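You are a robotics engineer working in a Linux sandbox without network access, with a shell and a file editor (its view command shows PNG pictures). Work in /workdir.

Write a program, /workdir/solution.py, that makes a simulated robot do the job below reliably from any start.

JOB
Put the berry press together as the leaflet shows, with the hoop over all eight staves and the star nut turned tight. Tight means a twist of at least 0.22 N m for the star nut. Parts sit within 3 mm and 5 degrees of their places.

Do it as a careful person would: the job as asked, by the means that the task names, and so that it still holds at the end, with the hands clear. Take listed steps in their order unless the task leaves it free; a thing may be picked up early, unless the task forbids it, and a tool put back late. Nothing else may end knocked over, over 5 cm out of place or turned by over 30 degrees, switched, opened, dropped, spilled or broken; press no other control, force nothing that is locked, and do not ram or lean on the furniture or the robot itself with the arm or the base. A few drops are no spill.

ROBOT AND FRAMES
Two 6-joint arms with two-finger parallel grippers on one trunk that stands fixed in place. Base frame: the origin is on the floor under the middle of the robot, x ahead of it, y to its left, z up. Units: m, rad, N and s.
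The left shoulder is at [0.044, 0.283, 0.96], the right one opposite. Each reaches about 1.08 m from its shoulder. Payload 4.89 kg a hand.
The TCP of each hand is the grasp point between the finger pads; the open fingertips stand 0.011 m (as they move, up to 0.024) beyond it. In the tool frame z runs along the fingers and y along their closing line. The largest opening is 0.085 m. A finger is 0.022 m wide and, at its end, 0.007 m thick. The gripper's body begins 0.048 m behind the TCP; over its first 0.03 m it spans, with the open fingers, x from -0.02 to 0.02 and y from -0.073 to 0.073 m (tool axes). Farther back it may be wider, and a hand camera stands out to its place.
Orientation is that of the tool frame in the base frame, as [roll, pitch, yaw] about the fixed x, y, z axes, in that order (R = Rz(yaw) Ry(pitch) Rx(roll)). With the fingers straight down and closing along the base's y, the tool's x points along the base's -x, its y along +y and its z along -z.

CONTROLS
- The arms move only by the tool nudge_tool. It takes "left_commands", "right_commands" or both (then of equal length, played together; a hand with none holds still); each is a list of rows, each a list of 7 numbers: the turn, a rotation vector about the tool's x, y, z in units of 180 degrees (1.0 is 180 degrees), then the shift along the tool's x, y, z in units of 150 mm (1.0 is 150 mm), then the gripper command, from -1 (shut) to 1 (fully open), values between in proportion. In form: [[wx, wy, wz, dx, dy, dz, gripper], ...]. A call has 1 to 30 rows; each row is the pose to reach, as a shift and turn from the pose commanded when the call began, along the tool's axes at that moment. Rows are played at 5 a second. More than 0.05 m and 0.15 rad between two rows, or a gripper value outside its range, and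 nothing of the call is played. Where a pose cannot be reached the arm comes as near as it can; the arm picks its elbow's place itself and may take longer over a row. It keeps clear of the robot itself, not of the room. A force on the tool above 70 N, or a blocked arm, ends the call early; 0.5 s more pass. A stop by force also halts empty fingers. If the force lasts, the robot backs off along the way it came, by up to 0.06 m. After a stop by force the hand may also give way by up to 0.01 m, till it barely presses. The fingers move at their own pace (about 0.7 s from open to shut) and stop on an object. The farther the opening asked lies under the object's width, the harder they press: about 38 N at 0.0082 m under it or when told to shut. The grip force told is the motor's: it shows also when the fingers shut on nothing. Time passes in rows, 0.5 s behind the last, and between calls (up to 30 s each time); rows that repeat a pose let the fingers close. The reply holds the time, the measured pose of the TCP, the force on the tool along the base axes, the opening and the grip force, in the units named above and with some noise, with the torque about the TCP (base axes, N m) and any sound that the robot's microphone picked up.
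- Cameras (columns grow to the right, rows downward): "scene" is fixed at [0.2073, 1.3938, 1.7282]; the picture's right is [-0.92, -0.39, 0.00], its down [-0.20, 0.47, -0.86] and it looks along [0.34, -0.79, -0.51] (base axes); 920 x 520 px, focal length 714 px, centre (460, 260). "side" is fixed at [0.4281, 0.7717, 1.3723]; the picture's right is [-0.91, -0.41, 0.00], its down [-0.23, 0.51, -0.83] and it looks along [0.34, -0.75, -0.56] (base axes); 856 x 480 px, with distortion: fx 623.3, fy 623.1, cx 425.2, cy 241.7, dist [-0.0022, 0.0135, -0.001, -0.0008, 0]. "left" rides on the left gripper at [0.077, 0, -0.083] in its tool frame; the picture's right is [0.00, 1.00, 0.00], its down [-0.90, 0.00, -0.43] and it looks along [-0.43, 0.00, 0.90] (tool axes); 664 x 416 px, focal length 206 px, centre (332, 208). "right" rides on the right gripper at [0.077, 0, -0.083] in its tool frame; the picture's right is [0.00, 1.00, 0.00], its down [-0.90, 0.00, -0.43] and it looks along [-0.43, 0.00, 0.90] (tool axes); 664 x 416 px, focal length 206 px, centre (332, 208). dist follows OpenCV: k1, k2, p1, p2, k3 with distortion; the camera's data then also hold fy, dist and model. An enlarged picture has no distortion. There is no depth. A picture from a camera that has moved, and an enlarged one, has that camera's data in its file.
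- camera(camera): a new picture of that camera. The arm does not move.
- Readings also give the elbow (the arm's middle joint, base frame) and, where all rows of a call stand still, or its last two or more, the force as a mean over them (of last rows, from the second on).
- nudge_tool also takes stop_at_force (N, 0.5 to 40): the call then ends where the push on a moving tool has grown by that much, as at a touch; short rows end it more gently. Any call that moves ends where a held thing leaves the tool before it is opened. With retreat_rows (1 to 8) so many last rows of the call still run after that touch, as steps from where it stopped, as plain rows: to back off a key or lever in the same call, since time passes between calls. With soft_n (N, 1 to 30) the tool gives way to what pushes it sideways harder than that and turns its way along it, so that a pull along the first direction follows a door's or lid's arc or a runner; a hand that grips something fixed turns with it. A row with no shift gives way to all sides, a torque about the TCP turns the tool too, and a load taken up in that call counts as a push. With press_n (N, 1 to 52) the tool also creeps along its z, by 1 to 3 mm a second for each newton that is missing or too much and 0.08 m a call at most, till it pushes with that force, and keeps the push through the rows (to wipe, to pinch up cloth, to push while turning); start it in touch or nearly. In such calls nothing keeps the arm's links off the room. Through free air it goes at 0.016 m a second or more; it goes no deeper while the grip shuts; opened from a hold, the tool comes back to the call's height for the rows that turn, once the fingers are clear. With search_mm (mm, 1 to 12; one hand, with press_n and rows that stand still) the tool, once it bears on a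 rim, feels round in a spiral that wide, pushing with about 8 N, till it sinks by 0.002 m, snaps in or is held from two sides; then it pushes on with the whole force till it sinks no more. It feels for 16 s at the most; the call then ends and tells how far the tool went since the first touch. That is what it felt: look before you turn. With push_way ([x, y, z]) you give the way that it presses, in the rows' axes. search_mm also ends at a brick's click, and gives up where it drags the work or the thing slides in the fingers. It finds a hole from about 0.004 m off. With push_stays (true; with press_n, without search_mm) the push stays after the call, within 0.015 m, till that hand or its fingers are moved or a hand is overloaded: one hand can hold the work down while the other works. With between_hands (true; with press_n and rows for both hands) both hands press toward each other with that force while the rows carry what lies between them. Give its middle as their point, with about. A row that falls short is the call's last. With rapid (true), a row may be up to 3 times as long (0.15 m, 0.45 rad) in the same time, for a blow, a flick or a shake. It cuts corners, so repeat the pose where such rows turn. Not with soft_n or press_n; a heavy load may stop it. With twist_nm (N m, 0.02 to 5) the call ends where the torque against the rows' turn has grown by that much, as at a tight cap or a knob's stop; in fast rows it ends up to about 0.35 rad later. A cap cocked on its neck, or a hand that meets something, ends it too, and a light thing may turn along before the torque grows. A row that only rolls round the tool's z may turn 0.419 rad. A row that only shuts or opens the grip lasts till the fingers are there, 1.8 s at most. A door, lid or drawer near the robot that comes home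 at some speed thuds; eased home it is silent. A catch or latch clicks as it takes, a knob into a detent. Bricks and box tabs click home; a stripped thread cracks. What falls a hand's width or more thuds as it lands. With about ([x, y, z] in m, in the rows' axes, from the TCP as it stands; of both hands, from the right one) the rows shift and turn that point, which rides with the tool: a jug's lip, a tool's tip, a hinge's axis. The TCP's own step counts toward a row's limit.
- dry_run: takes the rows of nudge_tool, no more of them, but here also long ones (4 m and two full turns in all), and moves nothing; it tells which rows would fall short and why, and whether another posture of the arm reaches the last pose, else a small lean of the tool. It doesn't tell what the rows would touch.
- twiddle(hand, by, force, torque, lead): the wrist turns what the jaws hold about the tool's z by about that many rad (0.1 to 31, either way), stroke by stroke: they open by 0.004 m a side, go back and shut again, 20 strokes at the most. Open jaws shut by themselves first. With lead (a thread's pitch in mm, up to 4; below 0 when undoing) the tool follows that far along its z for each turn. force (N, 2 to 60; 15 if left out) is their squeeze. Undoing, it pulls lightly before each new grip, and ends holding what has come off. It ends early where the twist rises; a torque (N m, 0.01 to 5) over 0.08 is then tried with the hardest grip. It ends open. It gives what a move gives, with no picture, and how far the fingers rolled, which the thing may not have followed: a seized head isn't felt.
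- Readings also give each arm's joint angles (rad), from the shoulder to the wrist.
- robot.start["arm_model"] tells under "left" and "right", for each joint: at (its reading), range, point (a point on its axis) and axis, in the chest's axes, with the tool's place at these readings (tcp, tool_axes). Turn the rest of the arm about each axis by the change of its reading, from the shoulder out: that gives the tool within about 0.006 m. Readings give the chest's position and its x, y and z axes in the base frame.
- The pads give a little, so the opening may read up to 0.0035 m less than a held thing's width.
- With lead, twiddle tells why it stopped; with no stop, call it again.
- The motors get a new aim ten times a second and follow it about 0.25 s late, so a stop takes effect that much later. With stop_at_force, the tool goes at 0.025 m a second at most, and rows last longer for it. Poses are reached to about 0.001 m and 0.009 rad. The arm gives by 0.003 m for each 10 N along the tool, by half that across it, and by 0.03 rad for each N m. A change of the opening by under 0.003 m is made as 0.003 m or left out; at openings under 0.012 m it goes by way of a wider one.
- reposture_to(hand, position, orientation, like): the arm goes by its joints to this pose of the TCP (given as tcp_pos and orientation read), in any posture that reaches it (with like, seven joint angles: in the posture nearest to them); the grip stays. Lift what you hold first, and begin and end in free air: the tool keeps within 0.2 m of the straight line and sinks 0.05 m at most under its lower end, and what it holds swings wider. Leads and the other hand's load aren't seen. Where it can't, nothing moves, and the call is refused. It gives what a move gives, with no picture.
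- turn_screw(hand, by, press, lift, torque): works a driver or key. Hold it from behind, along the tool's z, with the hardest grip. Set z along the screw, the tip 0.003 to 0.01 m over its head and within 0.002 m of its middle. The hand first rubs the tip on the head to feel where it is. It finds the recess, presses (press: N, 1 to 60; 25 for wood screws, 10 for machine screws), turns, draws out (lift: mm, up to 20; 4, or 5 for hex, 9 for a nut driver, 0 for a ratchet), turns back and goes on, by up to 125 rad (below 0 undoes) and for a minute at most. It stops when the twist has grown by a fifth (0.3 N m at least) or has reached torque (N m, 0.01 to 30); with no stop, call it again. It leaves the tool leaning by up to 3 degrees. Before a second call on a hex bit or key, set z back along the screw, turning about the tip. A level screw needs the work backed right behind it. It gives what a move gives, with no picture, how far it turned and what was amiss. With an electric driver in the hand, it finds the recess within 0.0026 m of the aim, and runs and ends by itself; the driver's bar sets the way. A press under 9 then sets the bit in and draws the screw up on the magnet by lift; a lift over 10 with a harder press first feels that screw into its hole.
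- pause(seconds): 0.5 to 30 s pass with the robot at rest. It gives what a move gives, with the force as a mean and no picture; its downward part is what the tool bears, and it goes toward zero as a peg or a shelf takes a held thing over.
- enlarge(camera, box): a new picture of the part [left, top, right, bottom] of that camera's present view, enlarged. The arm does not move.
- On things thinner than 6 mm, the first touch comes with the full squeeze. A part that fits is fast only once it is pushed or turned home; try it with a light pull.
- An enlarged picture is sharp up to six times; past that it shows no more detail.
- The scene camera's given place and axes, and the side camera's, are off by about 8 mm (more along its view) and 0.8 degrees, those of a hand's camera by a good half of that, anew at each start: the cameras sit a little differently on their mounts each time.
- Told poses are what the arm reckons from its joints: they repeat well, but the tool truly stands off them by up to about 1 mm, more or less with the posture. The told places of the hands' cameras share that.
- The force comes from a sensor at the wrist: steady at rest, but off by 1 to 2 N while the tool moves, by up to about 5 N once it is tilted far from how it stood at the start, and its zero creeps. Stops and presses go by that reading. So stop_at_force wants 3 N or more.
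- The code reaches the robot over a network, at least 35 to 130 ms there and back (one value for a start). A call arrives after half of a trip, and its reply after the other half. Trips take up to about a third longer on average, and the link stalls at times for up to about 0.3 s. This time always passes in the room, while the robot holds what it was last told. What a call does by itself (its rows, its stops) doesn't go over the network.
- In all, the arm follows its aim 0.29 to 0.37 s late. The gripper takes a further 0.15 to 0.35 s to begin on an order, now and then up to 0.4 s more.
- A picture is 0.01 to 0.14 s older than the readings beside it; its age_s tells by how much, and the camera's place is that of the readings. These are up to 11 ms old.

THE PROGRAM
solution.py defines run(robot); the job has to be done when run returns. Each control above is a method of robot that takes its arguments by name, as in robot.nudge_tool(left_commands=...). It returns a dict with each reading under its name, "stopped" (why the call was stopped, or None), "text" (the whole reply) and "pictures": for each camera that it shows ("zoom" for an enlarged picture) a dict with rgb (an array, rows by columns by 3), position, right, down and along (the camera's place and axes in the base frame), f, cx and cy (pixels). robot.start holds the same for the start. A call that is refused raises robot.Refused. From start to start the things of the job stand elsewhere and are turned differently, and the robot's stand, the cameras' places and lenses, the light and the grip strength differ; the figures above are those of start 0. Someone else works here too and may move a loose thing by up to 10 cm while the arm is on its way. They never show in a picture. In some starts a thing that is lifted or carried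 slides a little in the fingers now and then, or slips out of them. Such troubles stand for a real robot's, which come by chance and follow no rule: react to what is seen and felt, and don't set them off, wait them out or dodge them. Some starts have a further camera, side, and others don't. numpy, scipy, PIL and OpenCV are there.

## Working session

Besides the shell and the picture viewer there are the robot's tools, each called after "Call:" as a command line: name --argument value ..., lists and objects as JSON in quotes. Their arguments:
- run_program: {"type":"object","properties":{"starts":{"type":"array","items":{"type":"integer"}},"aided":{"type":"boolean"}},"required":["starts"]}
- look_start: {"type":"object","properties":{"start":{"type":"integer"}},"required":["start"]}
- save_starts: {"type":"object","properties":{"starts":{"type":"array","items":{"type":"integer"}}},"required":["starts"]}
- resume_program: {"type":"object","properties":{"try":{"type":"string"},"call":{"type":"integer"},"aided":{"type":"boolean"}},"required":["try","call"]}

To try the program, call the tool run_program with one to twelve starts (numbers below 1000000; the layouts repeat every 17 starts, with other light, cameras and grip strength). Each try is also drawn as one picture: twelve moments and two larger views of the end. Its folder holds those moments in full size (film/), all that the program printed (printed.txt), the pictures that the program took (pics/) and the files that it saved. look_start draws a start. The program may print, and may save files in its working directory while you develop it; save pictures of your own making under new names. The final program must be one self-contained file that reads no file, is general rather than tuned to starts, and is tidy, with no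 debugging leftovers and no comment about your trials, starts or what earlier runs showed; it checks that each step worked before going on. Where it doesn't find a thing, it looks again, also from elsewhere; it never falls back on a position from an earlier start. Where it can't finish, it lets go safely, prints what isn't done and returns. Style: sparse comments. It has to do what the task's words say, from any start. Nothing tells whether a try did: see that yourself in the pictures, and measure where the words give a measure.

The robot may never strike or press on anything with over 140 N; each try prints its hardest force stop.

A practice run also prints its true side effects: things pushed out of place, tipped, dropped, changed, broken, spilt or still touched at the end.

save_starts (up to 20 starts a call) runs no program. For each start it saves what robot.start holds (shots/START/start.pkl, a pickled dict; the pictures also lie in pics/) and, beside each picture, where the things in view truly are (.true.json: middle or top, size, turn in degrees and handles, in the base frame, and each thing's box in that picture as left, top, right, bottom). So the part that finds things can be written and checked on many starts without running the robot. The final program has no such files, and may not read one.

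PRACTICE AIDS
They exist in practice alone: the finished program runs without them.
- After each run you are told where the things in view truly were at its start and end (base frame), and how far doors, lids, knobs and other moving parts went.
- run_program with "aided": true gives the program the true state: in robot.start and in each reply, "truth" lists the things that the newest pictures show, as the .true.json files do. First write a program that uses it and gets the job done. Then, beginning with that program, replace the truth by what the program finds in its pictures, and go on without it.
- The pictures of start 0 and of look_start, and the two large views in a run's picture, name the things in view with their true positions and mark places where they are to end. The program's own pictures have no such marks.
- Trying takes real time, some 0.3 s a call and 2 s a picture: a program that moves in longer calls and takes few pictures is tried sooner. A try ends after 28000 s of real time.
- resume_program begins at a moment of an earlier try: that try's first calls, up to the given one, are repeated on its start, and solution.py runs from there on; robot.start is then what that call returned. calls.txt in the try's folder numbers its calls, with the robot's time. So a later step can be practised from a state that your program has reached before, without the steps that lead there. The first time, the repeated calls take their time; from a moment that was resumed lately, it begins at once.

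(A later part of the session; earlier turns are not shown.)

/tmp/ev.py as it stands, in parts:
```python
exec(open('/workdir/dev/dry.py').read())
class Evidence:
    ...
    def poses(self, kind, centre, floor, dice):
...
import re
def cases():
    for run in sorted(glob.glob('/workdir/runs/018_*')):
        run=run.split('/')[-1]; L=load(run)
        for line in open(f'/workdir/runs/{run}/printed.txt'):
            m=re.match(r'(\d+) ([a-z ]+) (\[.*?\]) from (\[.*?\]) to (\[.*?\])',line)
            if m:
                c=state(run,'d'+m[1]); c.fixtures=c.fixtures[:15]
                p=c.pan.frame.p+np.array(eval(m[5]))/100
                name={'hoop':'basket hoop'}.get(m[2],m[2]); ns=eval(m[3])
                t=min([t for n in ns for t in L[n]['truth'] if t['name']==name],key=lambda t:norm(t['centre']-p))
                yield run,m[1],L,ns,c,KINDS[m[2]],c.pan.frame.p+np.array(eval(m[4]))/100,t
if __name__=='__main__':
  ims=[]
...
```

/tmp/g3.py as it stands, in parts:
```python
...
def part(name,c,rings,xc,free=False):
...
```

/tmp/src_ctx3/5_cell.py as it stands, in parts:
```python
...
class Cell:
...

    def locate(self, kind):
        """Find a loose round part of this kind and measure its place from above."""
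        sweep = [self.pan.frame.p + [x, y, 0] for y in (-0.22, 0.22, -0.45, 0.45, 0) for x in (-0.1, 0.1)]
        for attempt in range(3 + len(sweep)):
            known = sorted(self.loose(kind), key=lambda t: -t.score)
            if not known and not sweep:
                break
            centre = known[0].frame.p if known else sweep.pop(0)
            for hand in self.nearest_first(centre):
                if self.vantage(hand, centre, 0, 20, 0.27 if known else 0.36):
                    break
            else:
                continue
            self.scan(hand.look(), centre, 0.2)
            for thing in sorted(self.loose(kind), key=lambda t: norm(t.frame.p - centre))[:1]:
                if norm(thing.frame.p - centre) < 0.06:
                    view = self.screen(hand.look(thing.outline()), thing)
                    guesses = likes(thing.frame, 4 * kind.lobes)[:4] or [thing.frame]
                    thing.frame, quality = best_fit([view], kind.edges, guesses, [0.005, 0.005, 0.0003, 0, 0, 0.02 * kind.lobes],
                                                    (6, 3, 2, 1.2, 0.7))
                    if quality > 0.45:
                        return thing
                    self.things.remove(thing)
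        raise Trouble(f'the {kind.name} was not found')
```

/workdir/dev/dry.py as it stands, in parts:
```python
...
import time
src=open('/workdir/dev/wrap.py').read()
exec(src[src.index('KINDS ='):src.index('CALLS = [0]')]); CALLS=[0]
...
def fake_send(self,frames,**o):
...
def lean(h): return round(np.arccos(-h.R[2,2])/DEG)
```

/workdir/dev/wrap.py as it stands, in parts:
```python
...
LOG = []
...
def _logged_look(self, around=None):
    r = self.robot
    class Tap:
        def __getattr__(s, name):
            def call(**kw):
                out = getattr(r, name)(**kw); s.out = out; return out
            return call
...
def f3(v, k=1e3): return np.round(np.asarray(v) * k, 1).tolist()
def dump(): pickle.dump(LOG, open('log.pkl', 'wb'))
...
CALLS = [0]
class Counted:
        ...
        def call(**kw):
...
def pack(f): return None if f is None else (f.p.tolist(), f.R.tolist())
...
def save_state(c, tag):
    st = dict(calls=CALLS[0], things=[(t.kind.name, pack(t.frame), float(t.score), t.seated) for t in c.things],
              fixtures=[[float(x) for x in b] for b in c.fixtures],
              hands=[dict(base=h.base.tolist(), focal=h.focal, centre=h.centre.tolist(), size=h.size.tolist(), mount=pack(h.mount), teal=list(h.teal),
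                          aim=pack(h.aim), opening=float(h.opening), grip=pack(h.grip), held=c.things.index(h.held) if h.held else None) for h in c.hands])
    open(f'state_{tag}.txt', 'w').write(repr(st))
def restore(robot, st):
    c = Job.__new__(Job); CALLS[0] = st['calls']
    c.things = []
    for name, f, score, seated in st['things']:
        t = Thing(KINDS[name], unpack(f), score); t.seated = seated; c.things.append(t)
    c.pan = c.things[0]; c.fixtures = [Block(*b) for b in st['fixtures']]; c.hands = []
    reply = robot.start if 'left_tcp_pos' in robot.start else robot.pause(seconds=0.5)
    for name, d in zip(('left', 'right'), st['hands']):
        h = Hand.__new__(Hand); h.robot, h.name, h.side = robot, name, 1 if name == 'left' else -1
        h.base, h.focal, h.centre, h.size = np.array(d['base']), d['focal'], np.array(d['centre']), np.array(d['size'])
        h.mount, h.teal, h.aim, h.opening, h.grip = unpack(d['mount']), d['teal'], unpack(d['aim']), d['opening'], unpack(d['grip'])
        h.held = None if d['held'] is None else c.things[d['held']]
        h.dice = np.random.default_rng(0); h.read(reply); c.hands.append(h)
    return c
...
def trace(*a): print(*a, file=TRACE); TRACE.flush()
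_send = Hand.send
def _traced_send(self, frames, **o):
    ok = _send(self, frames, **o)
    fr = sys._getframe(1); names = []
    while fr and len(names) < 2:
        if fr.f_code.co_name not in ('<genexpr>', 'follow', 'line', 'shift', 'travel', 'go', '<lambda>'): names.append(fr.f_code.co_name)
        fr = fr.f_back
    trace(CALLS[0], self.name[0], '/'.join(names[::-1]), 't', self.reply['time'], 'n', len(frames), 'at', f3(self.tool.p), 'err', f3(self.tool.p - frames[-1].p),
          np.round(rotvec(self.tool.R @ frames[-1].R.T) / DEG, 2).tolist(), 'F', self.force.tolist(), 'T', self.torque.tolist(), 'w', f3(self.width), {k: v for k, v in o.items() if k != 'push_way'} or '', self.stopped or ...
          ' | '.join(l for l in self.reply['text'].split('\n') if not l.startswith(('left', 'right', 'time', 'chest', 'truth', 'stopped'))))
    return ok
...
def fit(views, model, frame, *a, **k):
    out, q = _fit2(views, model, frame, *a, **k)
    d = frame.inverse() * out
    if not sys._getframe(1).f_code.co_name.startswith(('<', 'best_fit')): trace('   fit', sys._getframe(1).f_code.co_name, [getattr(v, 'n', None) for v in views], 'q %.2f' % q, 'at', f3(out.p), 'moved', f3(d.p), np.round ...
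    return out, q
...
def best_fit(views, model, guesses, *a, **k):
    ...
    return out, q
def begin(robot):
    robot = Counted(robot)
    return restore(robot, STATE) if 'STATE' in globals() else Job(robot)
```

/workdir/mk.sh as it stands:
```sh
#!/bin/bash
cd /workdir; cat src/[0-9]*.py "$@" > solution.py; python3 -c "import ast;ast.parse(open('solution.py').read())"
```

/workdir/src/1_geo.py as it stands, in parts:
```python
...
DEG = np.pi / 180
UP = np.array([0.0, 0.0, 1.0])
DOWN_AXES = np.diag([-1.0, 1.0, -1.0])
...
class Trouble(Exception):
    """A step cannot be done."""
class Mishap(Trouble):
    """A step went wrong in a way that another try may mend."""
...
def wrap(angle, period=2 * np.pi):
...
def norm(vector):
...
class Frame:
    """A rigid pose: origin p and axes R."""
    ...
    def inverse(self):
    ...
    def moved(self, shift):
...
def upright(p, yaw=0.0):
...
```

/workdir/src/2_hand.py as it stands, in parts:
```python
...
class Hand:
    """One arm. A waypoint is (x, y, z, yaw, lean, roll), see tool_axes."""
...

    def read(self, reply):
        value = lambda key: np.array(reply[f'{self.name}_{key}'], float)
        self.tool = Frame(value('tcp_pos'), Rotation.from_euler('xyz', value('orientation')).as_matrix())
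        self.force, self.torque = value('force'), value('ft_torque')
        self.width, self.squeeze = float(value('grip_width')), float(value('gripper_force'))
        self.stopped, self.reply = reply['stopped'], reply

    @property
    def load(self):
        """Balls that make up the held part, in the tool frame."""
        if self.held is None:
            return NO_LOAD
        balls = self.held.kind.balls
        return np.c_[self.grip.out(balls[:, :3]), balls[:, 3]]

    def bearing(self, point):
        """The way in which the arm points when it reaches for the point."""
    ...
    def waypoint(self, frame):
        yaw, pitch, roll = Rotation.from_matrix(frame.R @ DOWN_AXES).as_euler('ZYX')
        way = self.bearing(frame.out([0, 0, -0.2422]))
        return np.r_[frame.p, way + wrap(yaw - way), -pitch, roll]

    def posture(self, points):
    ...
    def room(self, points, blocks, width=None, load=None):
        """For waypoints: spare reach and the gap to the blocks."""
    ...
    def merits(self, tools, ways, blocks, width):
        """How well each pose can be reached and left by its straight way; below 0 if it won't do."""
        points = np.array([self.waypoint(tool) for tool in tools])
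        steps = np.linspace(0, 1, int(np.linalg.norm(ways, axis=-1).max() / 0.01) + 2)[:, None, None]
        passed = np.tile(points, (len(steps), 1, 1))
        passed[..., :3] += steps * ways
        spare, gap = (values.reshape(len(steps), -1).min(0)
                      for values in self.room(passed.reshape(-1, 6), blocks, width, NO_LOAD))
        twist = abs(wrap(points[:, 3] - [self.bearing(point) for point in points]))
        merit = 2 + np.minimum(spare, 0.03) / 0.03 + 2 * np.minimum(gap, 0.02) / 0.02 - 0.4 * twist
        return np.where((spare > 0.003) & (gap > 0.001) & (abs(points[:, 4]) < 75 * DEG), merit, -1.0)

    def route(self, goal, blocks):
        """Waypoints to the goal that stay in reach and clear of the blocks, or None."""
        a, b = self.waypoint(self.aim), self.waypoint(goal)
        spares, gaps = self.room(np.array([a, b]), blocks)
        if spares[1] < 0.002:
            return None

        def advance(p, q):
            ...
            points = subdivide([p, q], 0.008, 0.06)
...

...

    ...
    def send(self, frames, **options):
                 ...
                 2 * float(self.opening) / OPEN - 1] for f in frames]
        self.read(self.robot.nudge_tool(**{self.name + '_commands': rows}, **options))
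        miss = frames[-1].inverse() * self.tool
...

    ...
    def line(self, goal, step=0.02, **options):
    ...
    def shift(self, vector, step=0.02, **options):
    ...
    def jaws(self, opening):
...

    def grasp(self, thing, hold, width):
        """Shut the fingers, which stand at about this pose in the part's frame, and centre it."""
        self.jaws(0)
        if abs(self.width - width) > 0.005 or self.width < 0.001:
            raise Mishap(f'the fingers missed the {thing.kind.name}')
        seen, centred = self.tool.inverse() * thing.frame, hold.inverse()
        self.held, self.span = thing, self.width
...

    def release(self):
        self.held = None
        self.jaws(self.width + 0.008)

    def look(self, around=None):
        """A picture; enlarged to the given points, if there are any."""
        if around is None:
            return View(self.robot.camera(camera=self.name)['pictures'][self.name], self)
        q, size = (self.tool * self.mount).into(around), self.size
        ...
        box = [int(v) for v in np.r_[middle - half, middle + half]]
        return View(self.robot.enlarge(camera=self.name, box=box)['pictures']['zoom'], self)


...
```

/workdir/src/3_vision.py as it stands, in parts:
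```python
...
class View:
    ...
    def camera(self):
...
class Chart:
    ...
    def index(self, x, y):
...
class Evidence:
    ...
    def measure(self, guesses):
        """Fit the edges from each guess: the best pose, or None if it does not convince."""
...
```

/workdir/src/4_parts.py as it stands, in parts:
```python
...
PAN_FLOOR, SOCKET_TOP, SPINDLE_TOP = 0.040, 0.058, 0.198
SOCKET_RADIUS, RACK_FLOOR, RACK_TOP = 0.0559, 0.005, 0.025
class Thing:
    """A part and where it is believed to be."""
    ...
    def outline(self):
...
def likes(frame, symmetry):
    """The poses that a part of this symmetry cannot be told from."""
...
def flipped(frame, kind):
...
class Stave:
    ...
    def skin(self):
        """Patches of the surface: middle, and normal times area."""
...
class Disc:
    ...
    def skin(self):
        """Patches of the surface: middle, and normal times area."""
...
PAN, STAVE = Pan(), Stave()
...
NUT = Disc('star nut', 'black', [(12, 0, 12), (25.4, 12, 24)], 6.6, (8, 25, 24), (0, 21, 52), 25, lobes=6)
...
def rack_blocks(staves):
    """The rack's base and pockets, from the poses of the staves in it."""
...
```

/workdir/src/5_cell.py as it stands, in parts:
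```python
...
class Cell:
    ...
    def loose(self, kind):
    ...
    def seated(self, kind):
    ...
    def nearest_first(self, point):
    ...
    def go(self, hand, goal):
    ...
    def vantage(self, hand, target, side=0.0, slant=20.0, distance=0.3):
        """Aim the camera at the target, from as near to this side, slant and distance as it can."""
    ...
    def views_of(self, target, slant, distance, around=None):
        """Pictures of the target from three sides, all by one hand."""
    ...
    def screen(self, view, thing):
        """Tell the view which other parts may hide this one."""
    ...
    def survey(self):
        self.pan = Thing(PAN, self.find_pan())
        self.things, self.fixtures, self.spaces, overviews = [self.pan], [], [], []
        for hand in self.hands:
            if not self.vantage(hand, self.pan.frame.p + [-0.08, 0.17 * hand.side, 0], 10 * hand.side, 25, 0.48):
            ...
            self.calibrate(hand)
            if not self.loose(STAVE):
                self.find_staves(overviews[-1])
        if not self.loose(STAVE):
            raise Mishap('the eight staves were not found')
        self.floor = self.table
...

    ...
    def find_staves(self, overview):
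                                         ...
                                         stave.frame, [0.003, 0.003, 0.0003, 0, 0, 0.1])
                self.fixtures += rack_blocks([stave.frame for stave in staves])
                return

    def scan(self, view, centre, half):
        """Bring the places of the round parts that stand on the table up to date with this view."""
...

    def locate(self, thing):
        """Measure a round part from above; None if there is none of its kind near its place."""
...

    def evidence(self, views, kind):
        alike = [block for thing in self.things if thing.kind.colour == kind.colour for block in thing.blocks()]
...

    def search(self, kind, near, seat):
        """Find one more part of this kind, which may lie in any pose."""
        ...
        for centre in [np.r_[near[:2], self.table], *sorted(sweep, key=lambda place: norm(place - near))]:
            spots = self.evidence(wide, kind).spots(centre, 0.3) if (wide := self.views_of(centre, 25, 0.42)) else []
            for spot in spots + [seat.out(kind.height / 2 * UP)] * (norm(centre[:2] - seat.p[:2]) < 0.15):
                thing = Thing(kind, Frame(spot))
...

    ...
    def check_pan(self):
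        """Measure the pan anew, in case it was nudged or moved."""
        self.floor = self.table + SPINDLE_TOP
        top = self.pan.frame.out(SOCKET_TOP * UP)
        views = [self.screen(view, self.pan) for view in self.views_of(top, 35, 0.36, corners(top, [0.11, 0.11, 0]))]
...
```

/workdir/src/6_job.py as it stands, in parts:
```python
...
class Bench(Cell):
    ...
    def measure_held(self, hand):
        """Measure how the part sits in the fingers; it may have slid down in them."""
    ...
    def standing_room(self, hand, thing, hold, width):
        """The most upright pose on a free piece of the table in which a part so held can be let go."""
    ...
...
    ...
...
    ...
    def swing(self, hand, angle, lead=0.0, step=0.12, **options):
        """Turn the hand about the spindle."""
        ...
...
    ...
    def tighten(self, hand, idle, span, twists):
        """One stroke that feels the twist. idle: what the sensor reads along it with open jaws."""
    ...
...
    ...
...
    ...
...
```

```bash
            rest = Frame(-np.r_[(R @ hold.p)[:2], (skin @ R[2]).min()], R)
            poses = [spot * rest for space in spaces for spot in likes(Frame(space), 12)]
            merits = hand.merits([pose * hold for pose in poses], 0.04 * UP, self.blocks(thing), width + 0.008)
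            if merits.max() > 0:
                return poses[merits.argmax()]
        return None

    def put_down(self, hand):
        thing = hand.held
        pose = self.standing_room(hand, thing, hand.grip.inverse(), hand.span)
        if pose is None or not self.go(hand, pose.moved(0.03 * UP) * hand.grip.inverse()):
            raise Trouble(f'there is no room to put the {thing.kind.name} down')
        self.measure_held(hand)
        hand.line(pose.moved(0.012 * UP) * hand.grip.inverse(), 0.01, stop_at_force=5)
        hand.shift(-0.016 * UP, 0.002, stop_at_force=4)
        hand.release()
        hand.shift(-0.05 * hand.aim.R[:, 2])

    def stand_up(self, thing):
        """Take the part in whatever way there is, and put it on a free piece of the table."""
        holds, options = self.any_holds(thing), []
        tools = [frame * hold for frame, hold, *_ in holds]
        for hand, width in itertools.product(self.hands, {width for *_, width, _ in holds}):
            chosen = [k for k in range(len(holds)) if holds[k][2] == width]
            merits = hand.merits([tools[k] for k in chosen], [-0.045 * tools[k].R[:, 2] for k in chosen],
                                 self.blocks(thing), width + 0.014)
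            options += [(merit + min(holds[k][3], 8) / 4 - 3 * holds[k][1].R[2, 2], hand, *holds[k][:3])
                        for k, merit in zip(chosen, merits) if merit > 0]
        ranked = []
        for merit, hand, frame, hold, width in sorted(options, key=lambda option: -option[0])[:30]:
            pose = self.standing_room(hand, thing, hold, width)
            if pose:
                ranked.append((merit - pose.tilt / (3 * DEG), hand, frame, hold, width))
        for _, hand, frame, hold, width in sorted(ranked, key=lambda option: -option[0])[:5]:
            thing.frame, way = frame, -(frame * hold).R[:, 2]
            hand.opening = min(width + 0.014, OPEN)
            if self.go(hand, (frame * hold).moved(0.045 * way)):
                self.take(hand, thing, hold, width, way)
                return self.put_down(hand)
        raise Trouble(f'no hand can take the {thing.kind.name} where it lies')

    def clear_hands(self):
        """Put down what is held; draw empty hands back from the work."""
        for hand in self.hands:
            if hand.held:
                self.lift(hand)
                self.put_down(hand)
            elif self.pan and hand.tool.p[2] < self.table + SPINDLE_TOP + 0.05:
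                hand.release()
                hand.shift(0.06 * UP, stop_at_force=15)


# ------------------------------------------------------------------ the job

PITCH, TIGHT, THREAD = 0.00175, 0.36, 0.010
SOCKET_ORDER = (7, 0, 1, 6, 2, 5, 3, 4)


def is_tight(twists):
    return sum(twist > TIGHT for twist in twists) >= 2


class Job(Bench):

    def __init__(self, robot):
        super().__init__(robot)
        self.part = None

    def stack_height(self):
        return PAN_FLOOR + sum(t.kind.height for t in self.things if t.seated and t.kind not in (STAVE, HOOP, NUT))

    def seat(self, kind):
        """The next seat for this kind, in the pan's frame, and the height of the way in."""
        if kind is STAVE:
            socket = SOCKET_ORDER[len(self.seated(STAVE))]
            return upright([0, 0, 0], socket * np.pi / 4) * Frame([SOCKET_RADIUS, 0, PAN_FLOOR]), SOCKET_TOP
        if kind is HOOP:
            return Frame((PAN_FLOOR + STAVE.height - 0.017) * UP), PAN_FLOOR + STAVE.height
        return Frame((self.stack_height() + THREAD * (kind is NUT)) * UP), SPINDLE_TOP

    def sits(self, thing, frame, seat):
        """Whether this pose is the part's seat; the nut may be anywhere along its thread."""
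        miss = (self.pan.frame * seat).inverse() * frame
        if thing.kind is NUT:
            miss.p[2] -= np.clip(miss.p[2], -THREAD, 0.002)
        turned = thing.kind is STAVE and abs(wrap(miss.yaw, np.pi)) > 4 * DEG
        return norm(miss.p) < 0.0025 and miss.tilt < 4 * DEG and not turned

    def look_for(self, kind, seat):
        """Search for the part in work, wherever and however it lies."""
        near = (self.part or self.pan).frame.p
        if self.part in self.things:
            self.things.remove(self.part)
        self.part = self.search(kind, near, self.pan.frame * seat)
        self.part.seated = self.sits(self.part, self.part.frame, seat)

    def choose(self, kind, seat):
        """The loose parts of this kind whose places are known well enough to fetch them."""
        if self.part is None:
            if kind is STAVE:
                return self.loose(STAVE)
            self.part = max(self.loose(kind), key=lambda thing: thing.score, default=None)
            if self.part and (located := self.locate(self.part)):
                return [located]
        self.look_for(kind, seat)
        return [self.part]

    def set_part(self, kind):
        """Fetch one part and lower it into its socket, over the staves or down the spindle."""
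        seat, mouth = self.seat(kind)
        rise = (SOCKET_TOP if kind is STAVE else SPINDLE_TOP) + 0.013 - seat.p[2]
        things = self.choose(kind, seat)
        for _ in range(4):
            if things[0].seated:
                return
            plan = self.plan(things, self.pan.frame * seat, rise)
            self.part = plan.thing if plan else things[0]
            if plan:
                self.pick(plan)
                return self.insert(plan, seat, mouth, rise)
            self.stand_up(self.part)
            things = self.choose(kind, seat)
        raise Trouble(f'no hand can bring the {kind.name} to its place')

    def insert(self, plan, seat, mouth, rise):
        def above_seat(height):
            return (self.pan.frame * seat).moved(height * UP) * hand.grip.inverse()

        hand, thing, kind = plan.hand, plan.thing, plan.thing.kind
        aside = 0.01 * (self.pan.frame * seat).R[:, 0] * (kind is STAVE)
        seat = self.pan.frame.inverse() * self.best_seat(hand, kind, plan.hold, self.pan.frame * seat, rise)[1]
        if not any(self.go(hand, above_seat(rise).moved(offset)) for offset in (aside, 0 * UP)):
            raise Mishap('there was no way to the pan')
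        if not self.measure_held(hand):
            raise Mishap(f'the {kind.name} has shifted in the fingers')
        self.measure_pan(hand)
        hand.line(above_seat(rise - 0.01), 0.005)
        self.lower(hand, mouth, seat.p[2])
        hand.release()
        hand.shift(rise * UP)
        if not self.confirm(hand, thing, seat):
            raise Mishap(f'the {kind.name} does not sit in its place')

    def confirm(self, hand, thing, seat):
        thing.frame = self.pan.frame * seat
        view = self.screen(hand.look(thing.outline()), thing)
        model = STAVE.above_rack if thing.kind is STAVE else thing.kind.edges
        guesses = [thing.frame.moved(proud * MM * UP) for proud in (0, 4, 7, 10, 14)]
        frame, quality = best_fit([view], model, guesses, [0.0005, 0.0005, 0.001] + [0.005] * 3, (1.5, 1, 0.7, 0.5))
        thing.seated = quality > 0.55 and self.sits(thing, frame, seat)
        return thing.seated

    # -------------------------------------------------------------- the star nut

    def plan_strokes(self, nut, hold):
        """The hand, the heading at which its strokes begin, and how far they turn."""
        seats = likes(upright(self.pan.frame.out(self.stack_height() * UP), nut.frame.yaw), 36)
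        merits = np.array([hand.merits([seat * hold for seat in seats], 0.035 * UP, self.obstacles(nut),
                                       NUT.width + 0.012) for hand in self.hands])
        for steps, least in ((18, 3.5), (12, 2.5), (6, 0), (3, 0)):
            # The pads meet flats at every third of these headings.
            worst = np.min([np.roll(merits, k, 1) for k in range(steps + 1)], 0)[:, ::3]
            if worst.max() > least:
                hand, start = np.unravel_index(worst.argmax(), worst.shape)
                return self.hands[hand], seats[3 * start].yaw, steps * 10 * DEG
        raise Trouble('there is no room to turn the star nut')

    def swing(self, hand, angle, lead=0.0, step=0.12, **options):
        """Turn the hand about the spindle."""
        count = int(abs(angle) / step) + 1
        angles = angle * np.minimum(np.arange(1, count + 2) / count, 1)
        return hand.send([hand.aim.turned(a * UP, self.pan.frame.p).moved(lead * a / 2 / np.pi * UP) for a in angles],
                         **options)

    def nut_gap(self, hand, nut):
        """Measure how far the nut stands above the collar."""
        nut.frame = upright([*self.pan.frame.p[:2], nut.frame.p[2]], nut.frame.yaw)
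        guesses = [nut.frame.moved(rise * MM * UP) for rise in (0, 2, -2)]
        frame, quality = best_fit([hand.look(nut.outline())], NUT.edges, guesses, [0.0005, 0.0005, 0.002, 0, 0, 0.1],
                                  (3, 2, 1.2, 0.7, 0.5))
        if quality < 0.45:
            raise Mishap('the star nut was not seen on the spindle')
        nut.frame = frame
        return frame.p[2] - self.table - self.stack_height()

    def screw_down(self):
        """Turn the nut, stroke by stroke, till it sits on the collar and takes the full twist."""
        if self.part or not self.seated(NUT):
            self.set_part(NUT)
        nut, (hold,) = self.seated(NUT)[0], NUT.holds(NUT.lean)
        self.part = nut
        hand, start, span = self.plan_strokes(nut, hold)

        def tool(turned):
            return upright([*self.pan.frame.p[:2], nut.frame.p[2]], start - turned) * hold

        hand.opening = NUT.width + 0.012
        if not self.go(hand, tool(span).moved(0.035 * UP)):
            raise Mishap('the way to the star nut was blocked')
        self.measure_pan(hand)
        gap, twists, free = self.nut_gap(hand, nut), [], True
        for _ in range(int(9 * 2 * np.pi / span)):
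            if not hand.line(tool(span), 0.01, stop_at_force=8):
                raise Mishap('the fingers met something beside the star nut')
            free &= gap > 0.002
            idle, steps = [hand.torque[2]], 1 if free else round(span / (30 * DEG))
            for _ in range(steps):
                self.swing(hand, span / steps, step=0.14)
                idle.append(hand.torque[2])
            hand.line(tool(0))
            nut.frame = tool(0) * hold.inverse()
            hand.grasp(nut, hold, NUT.width)
            try:
                if gap > THREAD - 0.002:
                    hand.shift(-0.0015 * UP)
                if free:
                    free = self.swing(hand, -span, PITCH, twist_nm=0.45)
                else:
                    self.tighten(hand, idle[::-1], span, twists)
            finally:
                hand.release()
            gap = self.nut_gap(hand, nut)
            if is_tight(twists):
                if gap > 0.0025:
                    raise Trouble('the star nut is tight but not down on the collar')
                return
        raise Trouble('the star nut did not become tight')

    def tighten(self, hand, idle, span, twists):
        """One stroke that feels the twist. idle: what the sensor reads along it with open jaws."""
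        turned = 0.0
        while turned < span - 0.001 and not is_tight(twists):
            angle = min(span - turned, (2.5 if max(twists[-3:], default=0) > 0.12 else 10) * DEG)
            self.swing(hand, -angle, PITCH)
            turned += angle
            twists.append(hand.torque[2] - np.interp(turned, np.linspace(0, span, len(idle)), idle))

    # -------------------------------------------------------------- the order of work

    def steps(self):
        kinds = [DRAIN, *[STAVE] * 8, HOOP, PLATE, BLOCK, BLOCK, COLLAR, NUT]
        return [('finding the parts', self.survey),
                *((f'fitting the {kind.name}', partial(self.set_part, kind)) for kind in kinds),
                ('tightening the star nut', self.screw_down)]

    def attempt(self, step):
        """Do a step; after a mishap free the hands, see how things stand and begin it again."""
        self.part = None
        for again in range(6):
            try:
                if again:
                    self.clear_hands()
                    if self.spaces:
                        self.check_pan()
                return step()
            except Mishap as mishap:
                print(f'{mishap}; trying again')
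        raise Trouble('it went wrong too often')

    def leave(self):
        """Let go of everything and draw both hands back."""
        for move in (self.clear_hands, self.clear_hands, *(partial(self.park, hand) for hand in self.hands)):
            try:
                move()
            except Trouble as trouble:
                print(trouble)


def run(robot):
    job = Job(robot)
    steps = job.steps()
    try:
        while steps:
            job.attempt(steps[0][1])
            steps.pop(0)
        print('The press is put together and the star nut is tight.')
    except (Trouble, robot.Refused) as trouble:
        print(f'Stopped: {trouble}. Not done: {", ".join(dict.fromkeys(name for name, _ in steps))}.')
    job.leave()
EOF
sed -i 's/^from collections import namedtuple/from collections import namedtuple\nfrom functools import partial/; s/^from scipy.spatial.transform/from scipy.spatial.distance import cdist\nfrom scipy.spatial.transform/' src/1_geo.py; ./mk.sh; python3 -m pyflakes solution.py 2>&1 | head; awk 'length>120{print FILENAME": "FNR}' src/*.py; wc -l solution.py; python3 --version
```

```text
python3.13: No module named pyflakes
1628 solution.py
Python 3.13.15
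```

```bash
cd /workdir && cat > dev/sub.py <<'EOF'
def sub(p, *pairs):
    s=open('/workdir/'+p).read()
    for a,b in pairs:
        assert s.count(a)==1, (p,a,s.count(a))
        s=s.replace(a,b)
    open('/workdir/'+p,'w').write(s)
EOF
python3 - <<'EOF'
exec(open('dev/sub.py').read())
sub('src/2_hand.py',
('''    @property
    def load(self):''','''    def call(self, control, **arguments):
        try:
            return getattr(self.robot, control)(**arguments)
        except self.robot.Refused as refusal:
            raise Mishap(f'the robot refused a call: {refusal}') from refusal

    @property
    def load(self):'''),
("self.read(self.robot.nudge_tool(**{self.name + '_commands': rows}, **options))","self.read(self.call('nudge_tool', **{self.name + '_commands': rows}, **options))"),
("self.robot.camera(camera=self.name)","self.call('camera', camera=self.name)"),
("self.robot.enlarge(camera=self.name, box=box)","self.call('enlarge', camera=self.name, box=box)"),
('''        spares, gaps = self.room(np.array([a, b]), blocks)
''','''        # A block that the hand is already inside of is out of date.
        blocks = [block for block in blocks if self.room(a[None], [block])[1][0] > -0.008]
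        spares, gaps = self.room(np.array([a, b]), blocks)
'''),
('''    def grasp(self, thing, hold, width):
        """Shut the fingers, which stand at about this pose in the part's frame, and centre it."""
        self.jaws(0)
        if abs(self.width - width) > 0.005 or self.width < 0.001:
            raise Mishap(f'the fingers missed the {thing.kind.name}')
''','''    def shut_on(self, thing, width):
        self.jaws(0)
        if abs(self.width - width) > 0.005 or self.width < 0.001:
            raise Mishap(f'the fingers missed the {thing.kind.name}')

    def grasp(self, thing, hold, width):
        """Shut the fingers, which stand at about this pose in the part's frame and centre the part."""
        self.shut_on(thing, width)
'''),
('self.jaws(self.width + 0.008)','self.jaws(self.width + 0.01)'),
)
sub('src/5_cell.py',
('''        self.things, self.fixtures, self.spaces, overviews = [self.pan], [], [], []
''','''        self.things, self.fixtures, self.spaces, overviews = [self.pan], [], [], []
'''),
('''            if not self.loose(STAVE):
                self.find_staves(overviews[-1])
        if not self.loose(STAVE):
''','''        if not any(self.find_staves(view) for view in overviews):
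'''),
('''                self.fixtures += rack_blocks([stave.frame for stave in staves])
                return
''','''                self.fixtures += rack_blocks([stave.frame for stave in staves])
                return True
        return False
'''),
(open('src/5_cell.py').read().split('    def locate(self, thing):')[1].split('    def evidence(')[0].join(['    def locate(self, thing):','']),
'''    def locate(self, kind):
        """Measure a round part of this kind that stands on the table; None if none is near its known place."""
        for _ in range(3):
            if not self.loose(kind):
                break
            centre = max(self.loose(kind), key=lambda t: t.score).frame.p
            hand = next((h for h in self.nearest_first(centre) if self.vantage(h, centre, 0, 20, 0.27)), None)
            if hand is None:
                break
            self.scan(hand.look(), centre, 0.2)
            thing = min(self.loose(kind), key=lambda t: norm(t.frame.p - centre), default=None)
            if thing and norm(thing.frame.p - centre) < 0.06:
                view = self.screen(hand.look(thing.outline()), thing)
                guesses = likes(thing.frame, 4 * kind.lobes)[:4] or [thing.frame]
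                doubt = [0.005, 0.005, 0.0003, 0, 0, 0.02 * kind.lobes]
                thing.frame, quality = best_fit([view], kind.edges, guesses, doubt, (6, 3, 2, 1.2, 0.7))
                if quality > 0.45:
                    return thing
                self.things.remove(thing)
        return None

'''),
('''        self.floor = self.table + SPINDLE_TOP
        top = self''','''        top = self'''),
('''            spots = self.evidence(wide, kind).spots(centre, 0.3) if (wide := self.views_of(centre, 25, 0.42)) else []
''','''            wide = self.views_of(centre, 25, 0.42)
            spots = self.evidence(wide, kind).spots(centre, 0.3) if wide else []
'''),
)
sub('src/6_job.py',
("[:18:3]","[:40:5]"),
("        spaces = sorted(spaces, key=lambda p: norm(p - hand.base - [0.6, 0, 0]) + norm(p - self.pan.frame.p) / 2)[:40:5]",
 "        handy = hand.base + [0.55, 0, 0]\n        spaces = sorted(spaces, key=lambda p: 2 * norm(p - handy) + norm(p - self.pan.frame.p))[:40:5]"),
("rest = Frame(-np.r_[(R @ hold.p)[:2], (skin @ R[2]).min()], R)","rest = Frame(-np.r_[R[:2, 2] * thing.kind.height / 2, (skin @ R[2]).min()], R)"),
('''        thing = hand.held
        pose = self.standing_room(hand, thing, hand.grip.inverse(), hand.span)
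        if pose is None or not self.go(hand, pose.moved(0.03 * UP) * hand.grip.inverse()):
            raise Trouble(f'there is no room to put the {thing.kind.name} down')
        self.measure_held(hand)
        hand.line(pose.moved(0.012 * UP) * hand.grip.inverse(), 0.01, stop_at_force=5)
        hand.shift(-0.016 * UP, 0.002, stop_at_force=4)
''','''        """Set the held part on a free piece of the table, or else on whatever is below it."""
        thing = hand.held
        pose = self.standing_room(hand, thing, hand.grip.inverse(), hand.span)
        if pose and self.go(hand, pose.moved(0.03 * UP) * hand.grip.inverse()):
            self.measure_held(hand)
            hand.line(pose.moved(0.015 * UP) * hand.grip.inverse(), 0.01)
        height = thing.frame.out(thing.kind.skin()[:, :3])[:, 2].min() - self.table
        hand.shift(-(height + 0.004) * UP, 0.002, stop_at_force=4)
'''),
('''            merits = hand.merits([tools[k] for k in chosen], [-0.045 * tools[k].R[:, 2] for k in chosen],
                                 self.blocks(thing), width + 0.014)
''','''            merits = np.min([hand.merits([tools[k] for k in chosen], [-0.045 * tools[k].R[:, 2] for k in chosen],
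                                         self.blocks(thing), opening) for opening in (width, width + 0.014)], 0)
'''),
('''            if kind is STAVE:
                return self.loose(STAVE)
            self.part = max(self.loose(kind), key=lambda thing: thing.score, default=None)
            if self.part and (located := self.locate(self.part)):
                return [located]
''','''            things = self.loose(STAVE) if kind is STAVE else [self.locate(kind)]
            if all(things):
                return things
'''),
("        if self.part or not self.seated(NUT):\n","        if self.part:\n"),
('''            nut.frame = tool(0) * hold.inverse()
            hand.grasp(nut, hold, NUT.width)
            try:
                if gap > THREAD - 0.002:
                    hand.shift(-0.0015 * UP)
                if free:
                    free = self.swing(hand, -span, PITCH, twist_nm=0.45)
                else:
                    self.tighten(hand, idle[::-1], span, twists)
            finally:
                hand.release()
''','''            hand.shut_on(nut, NUT.width)
            if gap > THREAD - 0.002 and not free_strokes:
                hand.shift(-0.001 * UP)
            if free:
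                free = self.swing(hand, -span, PITCH, twist_nm=0.45)
            else:
                self.tighten(hand, idle[::-1], span, twists)
            nut.frame = hand.tool * hold.inverse()
            hand.release()
'''.replace(" and not free_strokes","").replace("THREAD - 0.002","THREAD - 0.001")),
('''                    raise Trouble('the star nut is tight but not down on the collar')
                return
''','''                    raise Trouble('the star nut is tight but not down on the collar')
                hand.shift(0.05 * UP)
                return
'''),
("if self.spaces:\n","if step != self.survey:\n"),
("    except (Trouble, robot.Refused) as trouble:","    except Trouble as trouble:"),
)
sub('dev/wrap.py',
("fixtures=[[float(x) for x in b] for b in c.fixtures],","fixtures=[[float(x) for x in b] for b in c.fixtures], floor=float(c.floor), spaces=[(round(float(x),3),round(float(y),3)) for x,y in c.spaces],"),
("aim=pack(h.aim), opening","span=float(h.span), aim=pack(h.aim), opening"),
("c.pan = c.things[0]; c.fixtures","c.floor, c.spaces, c.part = st.get('floor'), st.get('spaces'), None\n    c.pan = c.things[0]; c.fixtures"),
("h.dice = np","h.span = d.get('span', 0); h.dice = np"),
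("""    class Tap:
""","""    class Tap:
        Refused = r.Refused
"""),
("""    ok = _send(self, frames, **o)
""","""    try: ok = _send(self, frames, **o)
    except Mishap as m:
        trace(CALLS[0], self.name[0], 'MISHAP', m, 'at', f3(self.tool.p), self.stopped); raise
"""),
("('<', 'best_fit')","('<', 'best_fit', 'measure')") if False else ("def begin(robot):","""_search = Job.search
def _traced_search(self, *a):
    t = _search(self, *a)
    trace('   FOUND', t.kind.name, f3(t.frame.out(t.kind.height / 2 * UP)), 'tilt', round(t.frame.tilt / DEG), 'pic', len(LOG) - 1); return t
Job.search = _traced_search
_gap = Job.nut_gap
def _traced_gap(self, *a):
    g = _gap(self, *a); trace('gap', f3(g)); return g
Job.nut_gap = _traced_gap
_tighten = Job.tighten
def _traced_tighten(self, hand, idle, span, twists):
    _tighten(self, hand, idle, span, twists); trace('twists', hand.name, round(span / DEG), np.round(twists[-8:], 2).tolist())
Job.tighten = _traced_tighten
def begin(robot):"""),
)
EOF
cat > dev/t_full.py <<'EOF'
def run(robot):
    c = begin(robot)
    try:
        for n, (name, step) in enumerate(c.steps()):
            if 'STATE' in globals() and n <= sum(t.seated for t in c.things): continue
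            trace('STEP', n, name)
            if 'before' in globals(): before(c, n)
            c.attempt(step); save_state(c, n)
        print('done')
    except Exception:
        traceback.print_exc(file=sys.stdout, limit=-2)
        for h in c.hands: h.look()
    try: c.leave()
    finally: dump()
EOF
./mk.sh dev/wrap.py dev/t_full.py; awk 'length>120{print FILENAME": "FNR}' src/*.py
cat > /tmp/b.py <<'EOF'
__name__='x'
src=open('/tmp/ev.py').read()
exec(open('/workdir/dev/dry.py').read())
import re
exec(src[src.index('def cases():'):src.index("if __name__")])
for run,k,L,ns,c,kind,srcp,t in cases():
    if len(sys.argv)>1 and not re.search(sys.argv[1],run+' '+k+' '+kind.name): continue
    t0=time.time()
    c.floor=c.table; pockets=c.fixtures[7:]; c.fixtures=c.fixtures[1:7]+rack_blocks([upright([b.x,b.y,c.table+RACK_FLOOR],b.yaw) for b in pockets])
    c.spaces=[(x,y) for x in np.arange(.58,1,.03) for y in np.arange(-.55,.55,.03)]
    views=[view(L[n]) for n in ns[-3:]]
    ev=c.evidence(views,kind); wide=c.evidence([view(L[ns[0]])]+views[1:2],kind).spots(srcp,.3)
    guesses=[p for s in ev.spots(np.array(t['centre']),.08)[:1] for p in ev.poses(s)]
    thing=Thing(kind,Frame(t['centre']))
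    for v in views: c.screen(v,thing)
    seat,mouth=c.seat(kind)
    f=ev.measure(guesses+[c.pan.frame*seat])
    out=[run[4:],k,kind.name[:9],'wide',[round(norm(s-t['centre'])*1e3) for s in wide]]
    if f:
        thing.frame=flipped(f,kind) if kind.reversible and f.tilt>np.pi/2 else f; c.things.append(thing)
        out+=['err',round(norm(f.out(kind.height/2*UP)-t['centre'])*1e3,1),'tilt',round(thing.frame.tilt/DEG),t['tilt'],'sits' if c.sits(thing,thing.frame,seat) else '']
        rise=(SOCKET_TOP if kind is STAVE else SPINDLE_TOP)+.013-seat.p[2]
        plan=c.plan([thing],c.pan.frame*seat,rise); t1=time.time()
        if plan: out+=['plan']
        else:
            def take(hand,thing,hold,width,way):
                hand.aim=thing.frame*hold; hand.held,hand.grip,hand.span=thing,hold.inverse(),width; hand.hw=width; hand.opening=0
                out.extend([hand.name,'w',f3(width),'lean',lean(hand.aim),'at',f3(hold.p)]); hand.shift(.03*UP)
            c.take=take; c.measure_held=lambda hand:True
            def send(self,frames,**o):
                fake_send(self,frames)
                if self.held: self.held.frame=self.aim*self.grip
                return True
            Hand.send=send
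            try: c.stand_up(thing); out+=['->',f3(thing.frame.p,1e2),'tilt',round(thing.frame.tilt/DEG),'lean',[lean(h.aim) for h in c.hands]]
            except Trouble as e: out+=[str(e)]
            out+=['%.0fs'%(time.time()-t1)]
    print(*out,flush=True)
EOF
python3 /tmp/b.py
```

```text
Traceback (most recent call last):
  File "/tmp/b.py", line 5, in <module>
    exec(src[src.index('def cases():'):src.index("if __name__")])
             ~~~~~~~~~^^^^^^^^^^^^^^^^
ValueError: substring not found
```

```bash
cd /workdir && sed -i 's#^src=open(./tmp/ev.py.).read()#evs=open("/tmp/ev.py").read()#; s#exec(src\[src.index(.def cases.*#exec(evs[evs.index("def cases():"):evs.index("if __name__")])#' /tmp/b.py && cp /tmp/b.py dev/rescue_off.py && cp /tmp/ev.py dev/ev_proto.py && timeout 570 python3 /tmp/b.py
```

```text
start0 0 drain pla wide [16, 75, 185] err 1.2 tilt 0 0  plan
start0 1 oak stave wide [32, 48] err 0.3 tilt 68 111  left w 8.0 lean 23 at [0.0, -20.9, 59.2] -> [70.0, 53.0, 73.6] tilt 0 lean [45, 10] 2s
start0 2 oak stave wide [20, 180, 327] err 0.8 tilt 0 0  plan
start0 3 hoop wide [187, 120, 59] err 0.7 tilt 1 0  plan
start1 0 drain pla wide [19, 80, 227] err 1.2 tilt 0 0  plan
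start1 1 oak stave wide [25, 262, 216] err 4.3 tilt 89 90  no hand can take the oak stave where it lies 1s
start1 2 oak stave wide [21, 82, 61] err 3.0 tilt 90 90  no hand can take the oak stave where it lies 1s
start1 3 oak stave wide [57, 81, 26] err 59.0 tilt 87 90  no hand can take the oak stave where it lies 1s
start1 4 hoop wide [56, 65, 56] err 0.5 tilt 0 0  plan
start1 5 pressing  wide [12, 94, 189] err 2.2 tilt 0 0  left w 28.0 lean 0 at [0.0, 0.0, 61.2] -> [85.0, 41.0, 73.7] tilt 0 lean [0, 10] 1s
start3 0 drain pla wide [19, 77, 185] err 0.9 tilt 0 0  plan
start3 1 oak stave wide [7, 82, 162] err 1.1 tilt 90 90  left w 36.0 lean 60 at [-18.3, 0.0, 88.8] -> [85.0, 41.0, 73.6] tilt 0 lean [30, 10] 2s
start3 2 oak stave wide [148, 98, 1] err 2.1 tilt 1 0  plan
start3 3 hoop wide [57, 68, 62] err 1.7 tilt 6 7  plan
start3 4 pressing  wide [29, 57, 211] err 1.9 tilt 0 0  plan
start3 5 pressing  wide [29, 56, 135] err 1.5 tilt 0 0  plan
start3 6 oak block wide [8, 74, 152] err 0.5 tilt 1 0  plan
start3 7 oak block wide [311, 278, 269]
start3 8 star nut wide [] err 1.2 tilt 179 180  right w 24.0 lean 45 at [0.0, 9.5, -11.5] -> [62.1, -34.0, 75.5] tilt 70 lean [10, 65] 7s
start4 0 drain pla wide [32, 105, 64] err 0.3 tilt 0 0  plan
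start4 1 oak stave wide [7, 250, 398] err 0.8 tilt 0 0  plan
start6 0 drain pla wide [17, 77, 223] err 0.4 tilt 0 0  plan
start6 1 oak stave wide [7, 74] err 1.7 tilt 0 0  plan
start6 2 oak stave wide [6, 82, 102] err 1.0 tilt 90 90  right w 36.0 lean 45 at [-20.9, 0.0, 86.9] -> [67.0, -49.0, 73.6] tilt 0 lean [10, 45] 2s
start6 3 oak stave wide [93, 19, 61] err 95.1 tilt 90 90  right w 36.0 lean 45 at [20.9, 0.0, 86.9] -> [67.0, -49.0, 73.6] tilt 0 lean [10, 45] 2s
start6 4 hoop wide [197, 62, 122] err 1.0 tilt 8 8  plan
start9 0 drain pla wide [21, 75, 214] err 1.3 tilt 0 0  plan
start9 1 oak stave wide [6, 81, 115] err 1.5 tilt 90 90  right w 36.0 lean 30 at [-22.8, 0.0, 84.3] -> [61.0, -52.0, 73.7] tilt 0 lean [10, 60] 2s
start9 2 oak stave wide [1, 234, 80] err 0.8 tilt 90 90  right w 36.0 lean 60 at [-18.3, 0.0, 55.9] -> [61.0, -52.0, 73.7] tilt 0 lean [10, 30] 3s
start9 3 oak stave wide [23, 85, 84] err 1.4 tilt 85 85  no hand can take the oak stave where it lies 1s
start9 4 hoop wide [58, 61, 74] err 1.5 tilt 1 0  plan
start9 5 pressing  wide [34, 59, 108] err 1.3 tilt 45 46  left w 28.0 lean 45 at [0.0, -0.0, 49.2] -> [76.0, 26.0, 73.7] tilt 0 lean [0, 10] 2s<string>:1369: UserWarning: Gimbal lock detected. Setting third angle to zero since it is not possible to uniquely determine all angles.
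```

```bash
cd /workdir && python3 - <<'EOF'
exec(open('dev/sub.py').read())
sub('src/2_hand.py',
('''        yaw, pitch, roll = Rotation.from_matrix(frame.R @ DOWN_AXES).as_euler('ZYX')
        way = self.bearing(frame.out([0, 0, -0.2422]))
        return np.r_[frame.p, way + wrap(yaw - way), -pitch, roll]
''','''        R, way = frame.R @ DOWN_AXES, self.bearing(frame.out([0, 0, -0.2422]))
        yaw, lean = np.arctan2(R[1, 0], R[0, 0]), np.arctan2(R[2, 0], np.hypot(R[0, 0], R[1, 0]))
        return np.array([*frame.p, way + wrap(yaw - way), lean, np.arctan2(R[2, 1], R[2, 2])])
'''),
("        return np.where((spare > 0.003) & (gap > 0.001) & (abs(points[:, 4]) < 75 * DEG), merit, -1.0)",
 "        return np.where((spare > 0.003) & (gap > 0.001) & (np.cos(points[:, 4:]).prod(1) > 0.3), merit, -1.0)"))
EOF
./mk.sh dev/wrap.py dev/t_full.py; timeout 100 python3 /tmp/b.py 'start3 1'
```

```text
start3 1 oak stave wide [7, 82, 162] err 1.1 tilt 90 90  left w 36.0 lean 60 at [-18.3, 0.0, 88.8] -> [85.0, 41.0, 73.6] tilt 0 lean [30, 10] 2s
```

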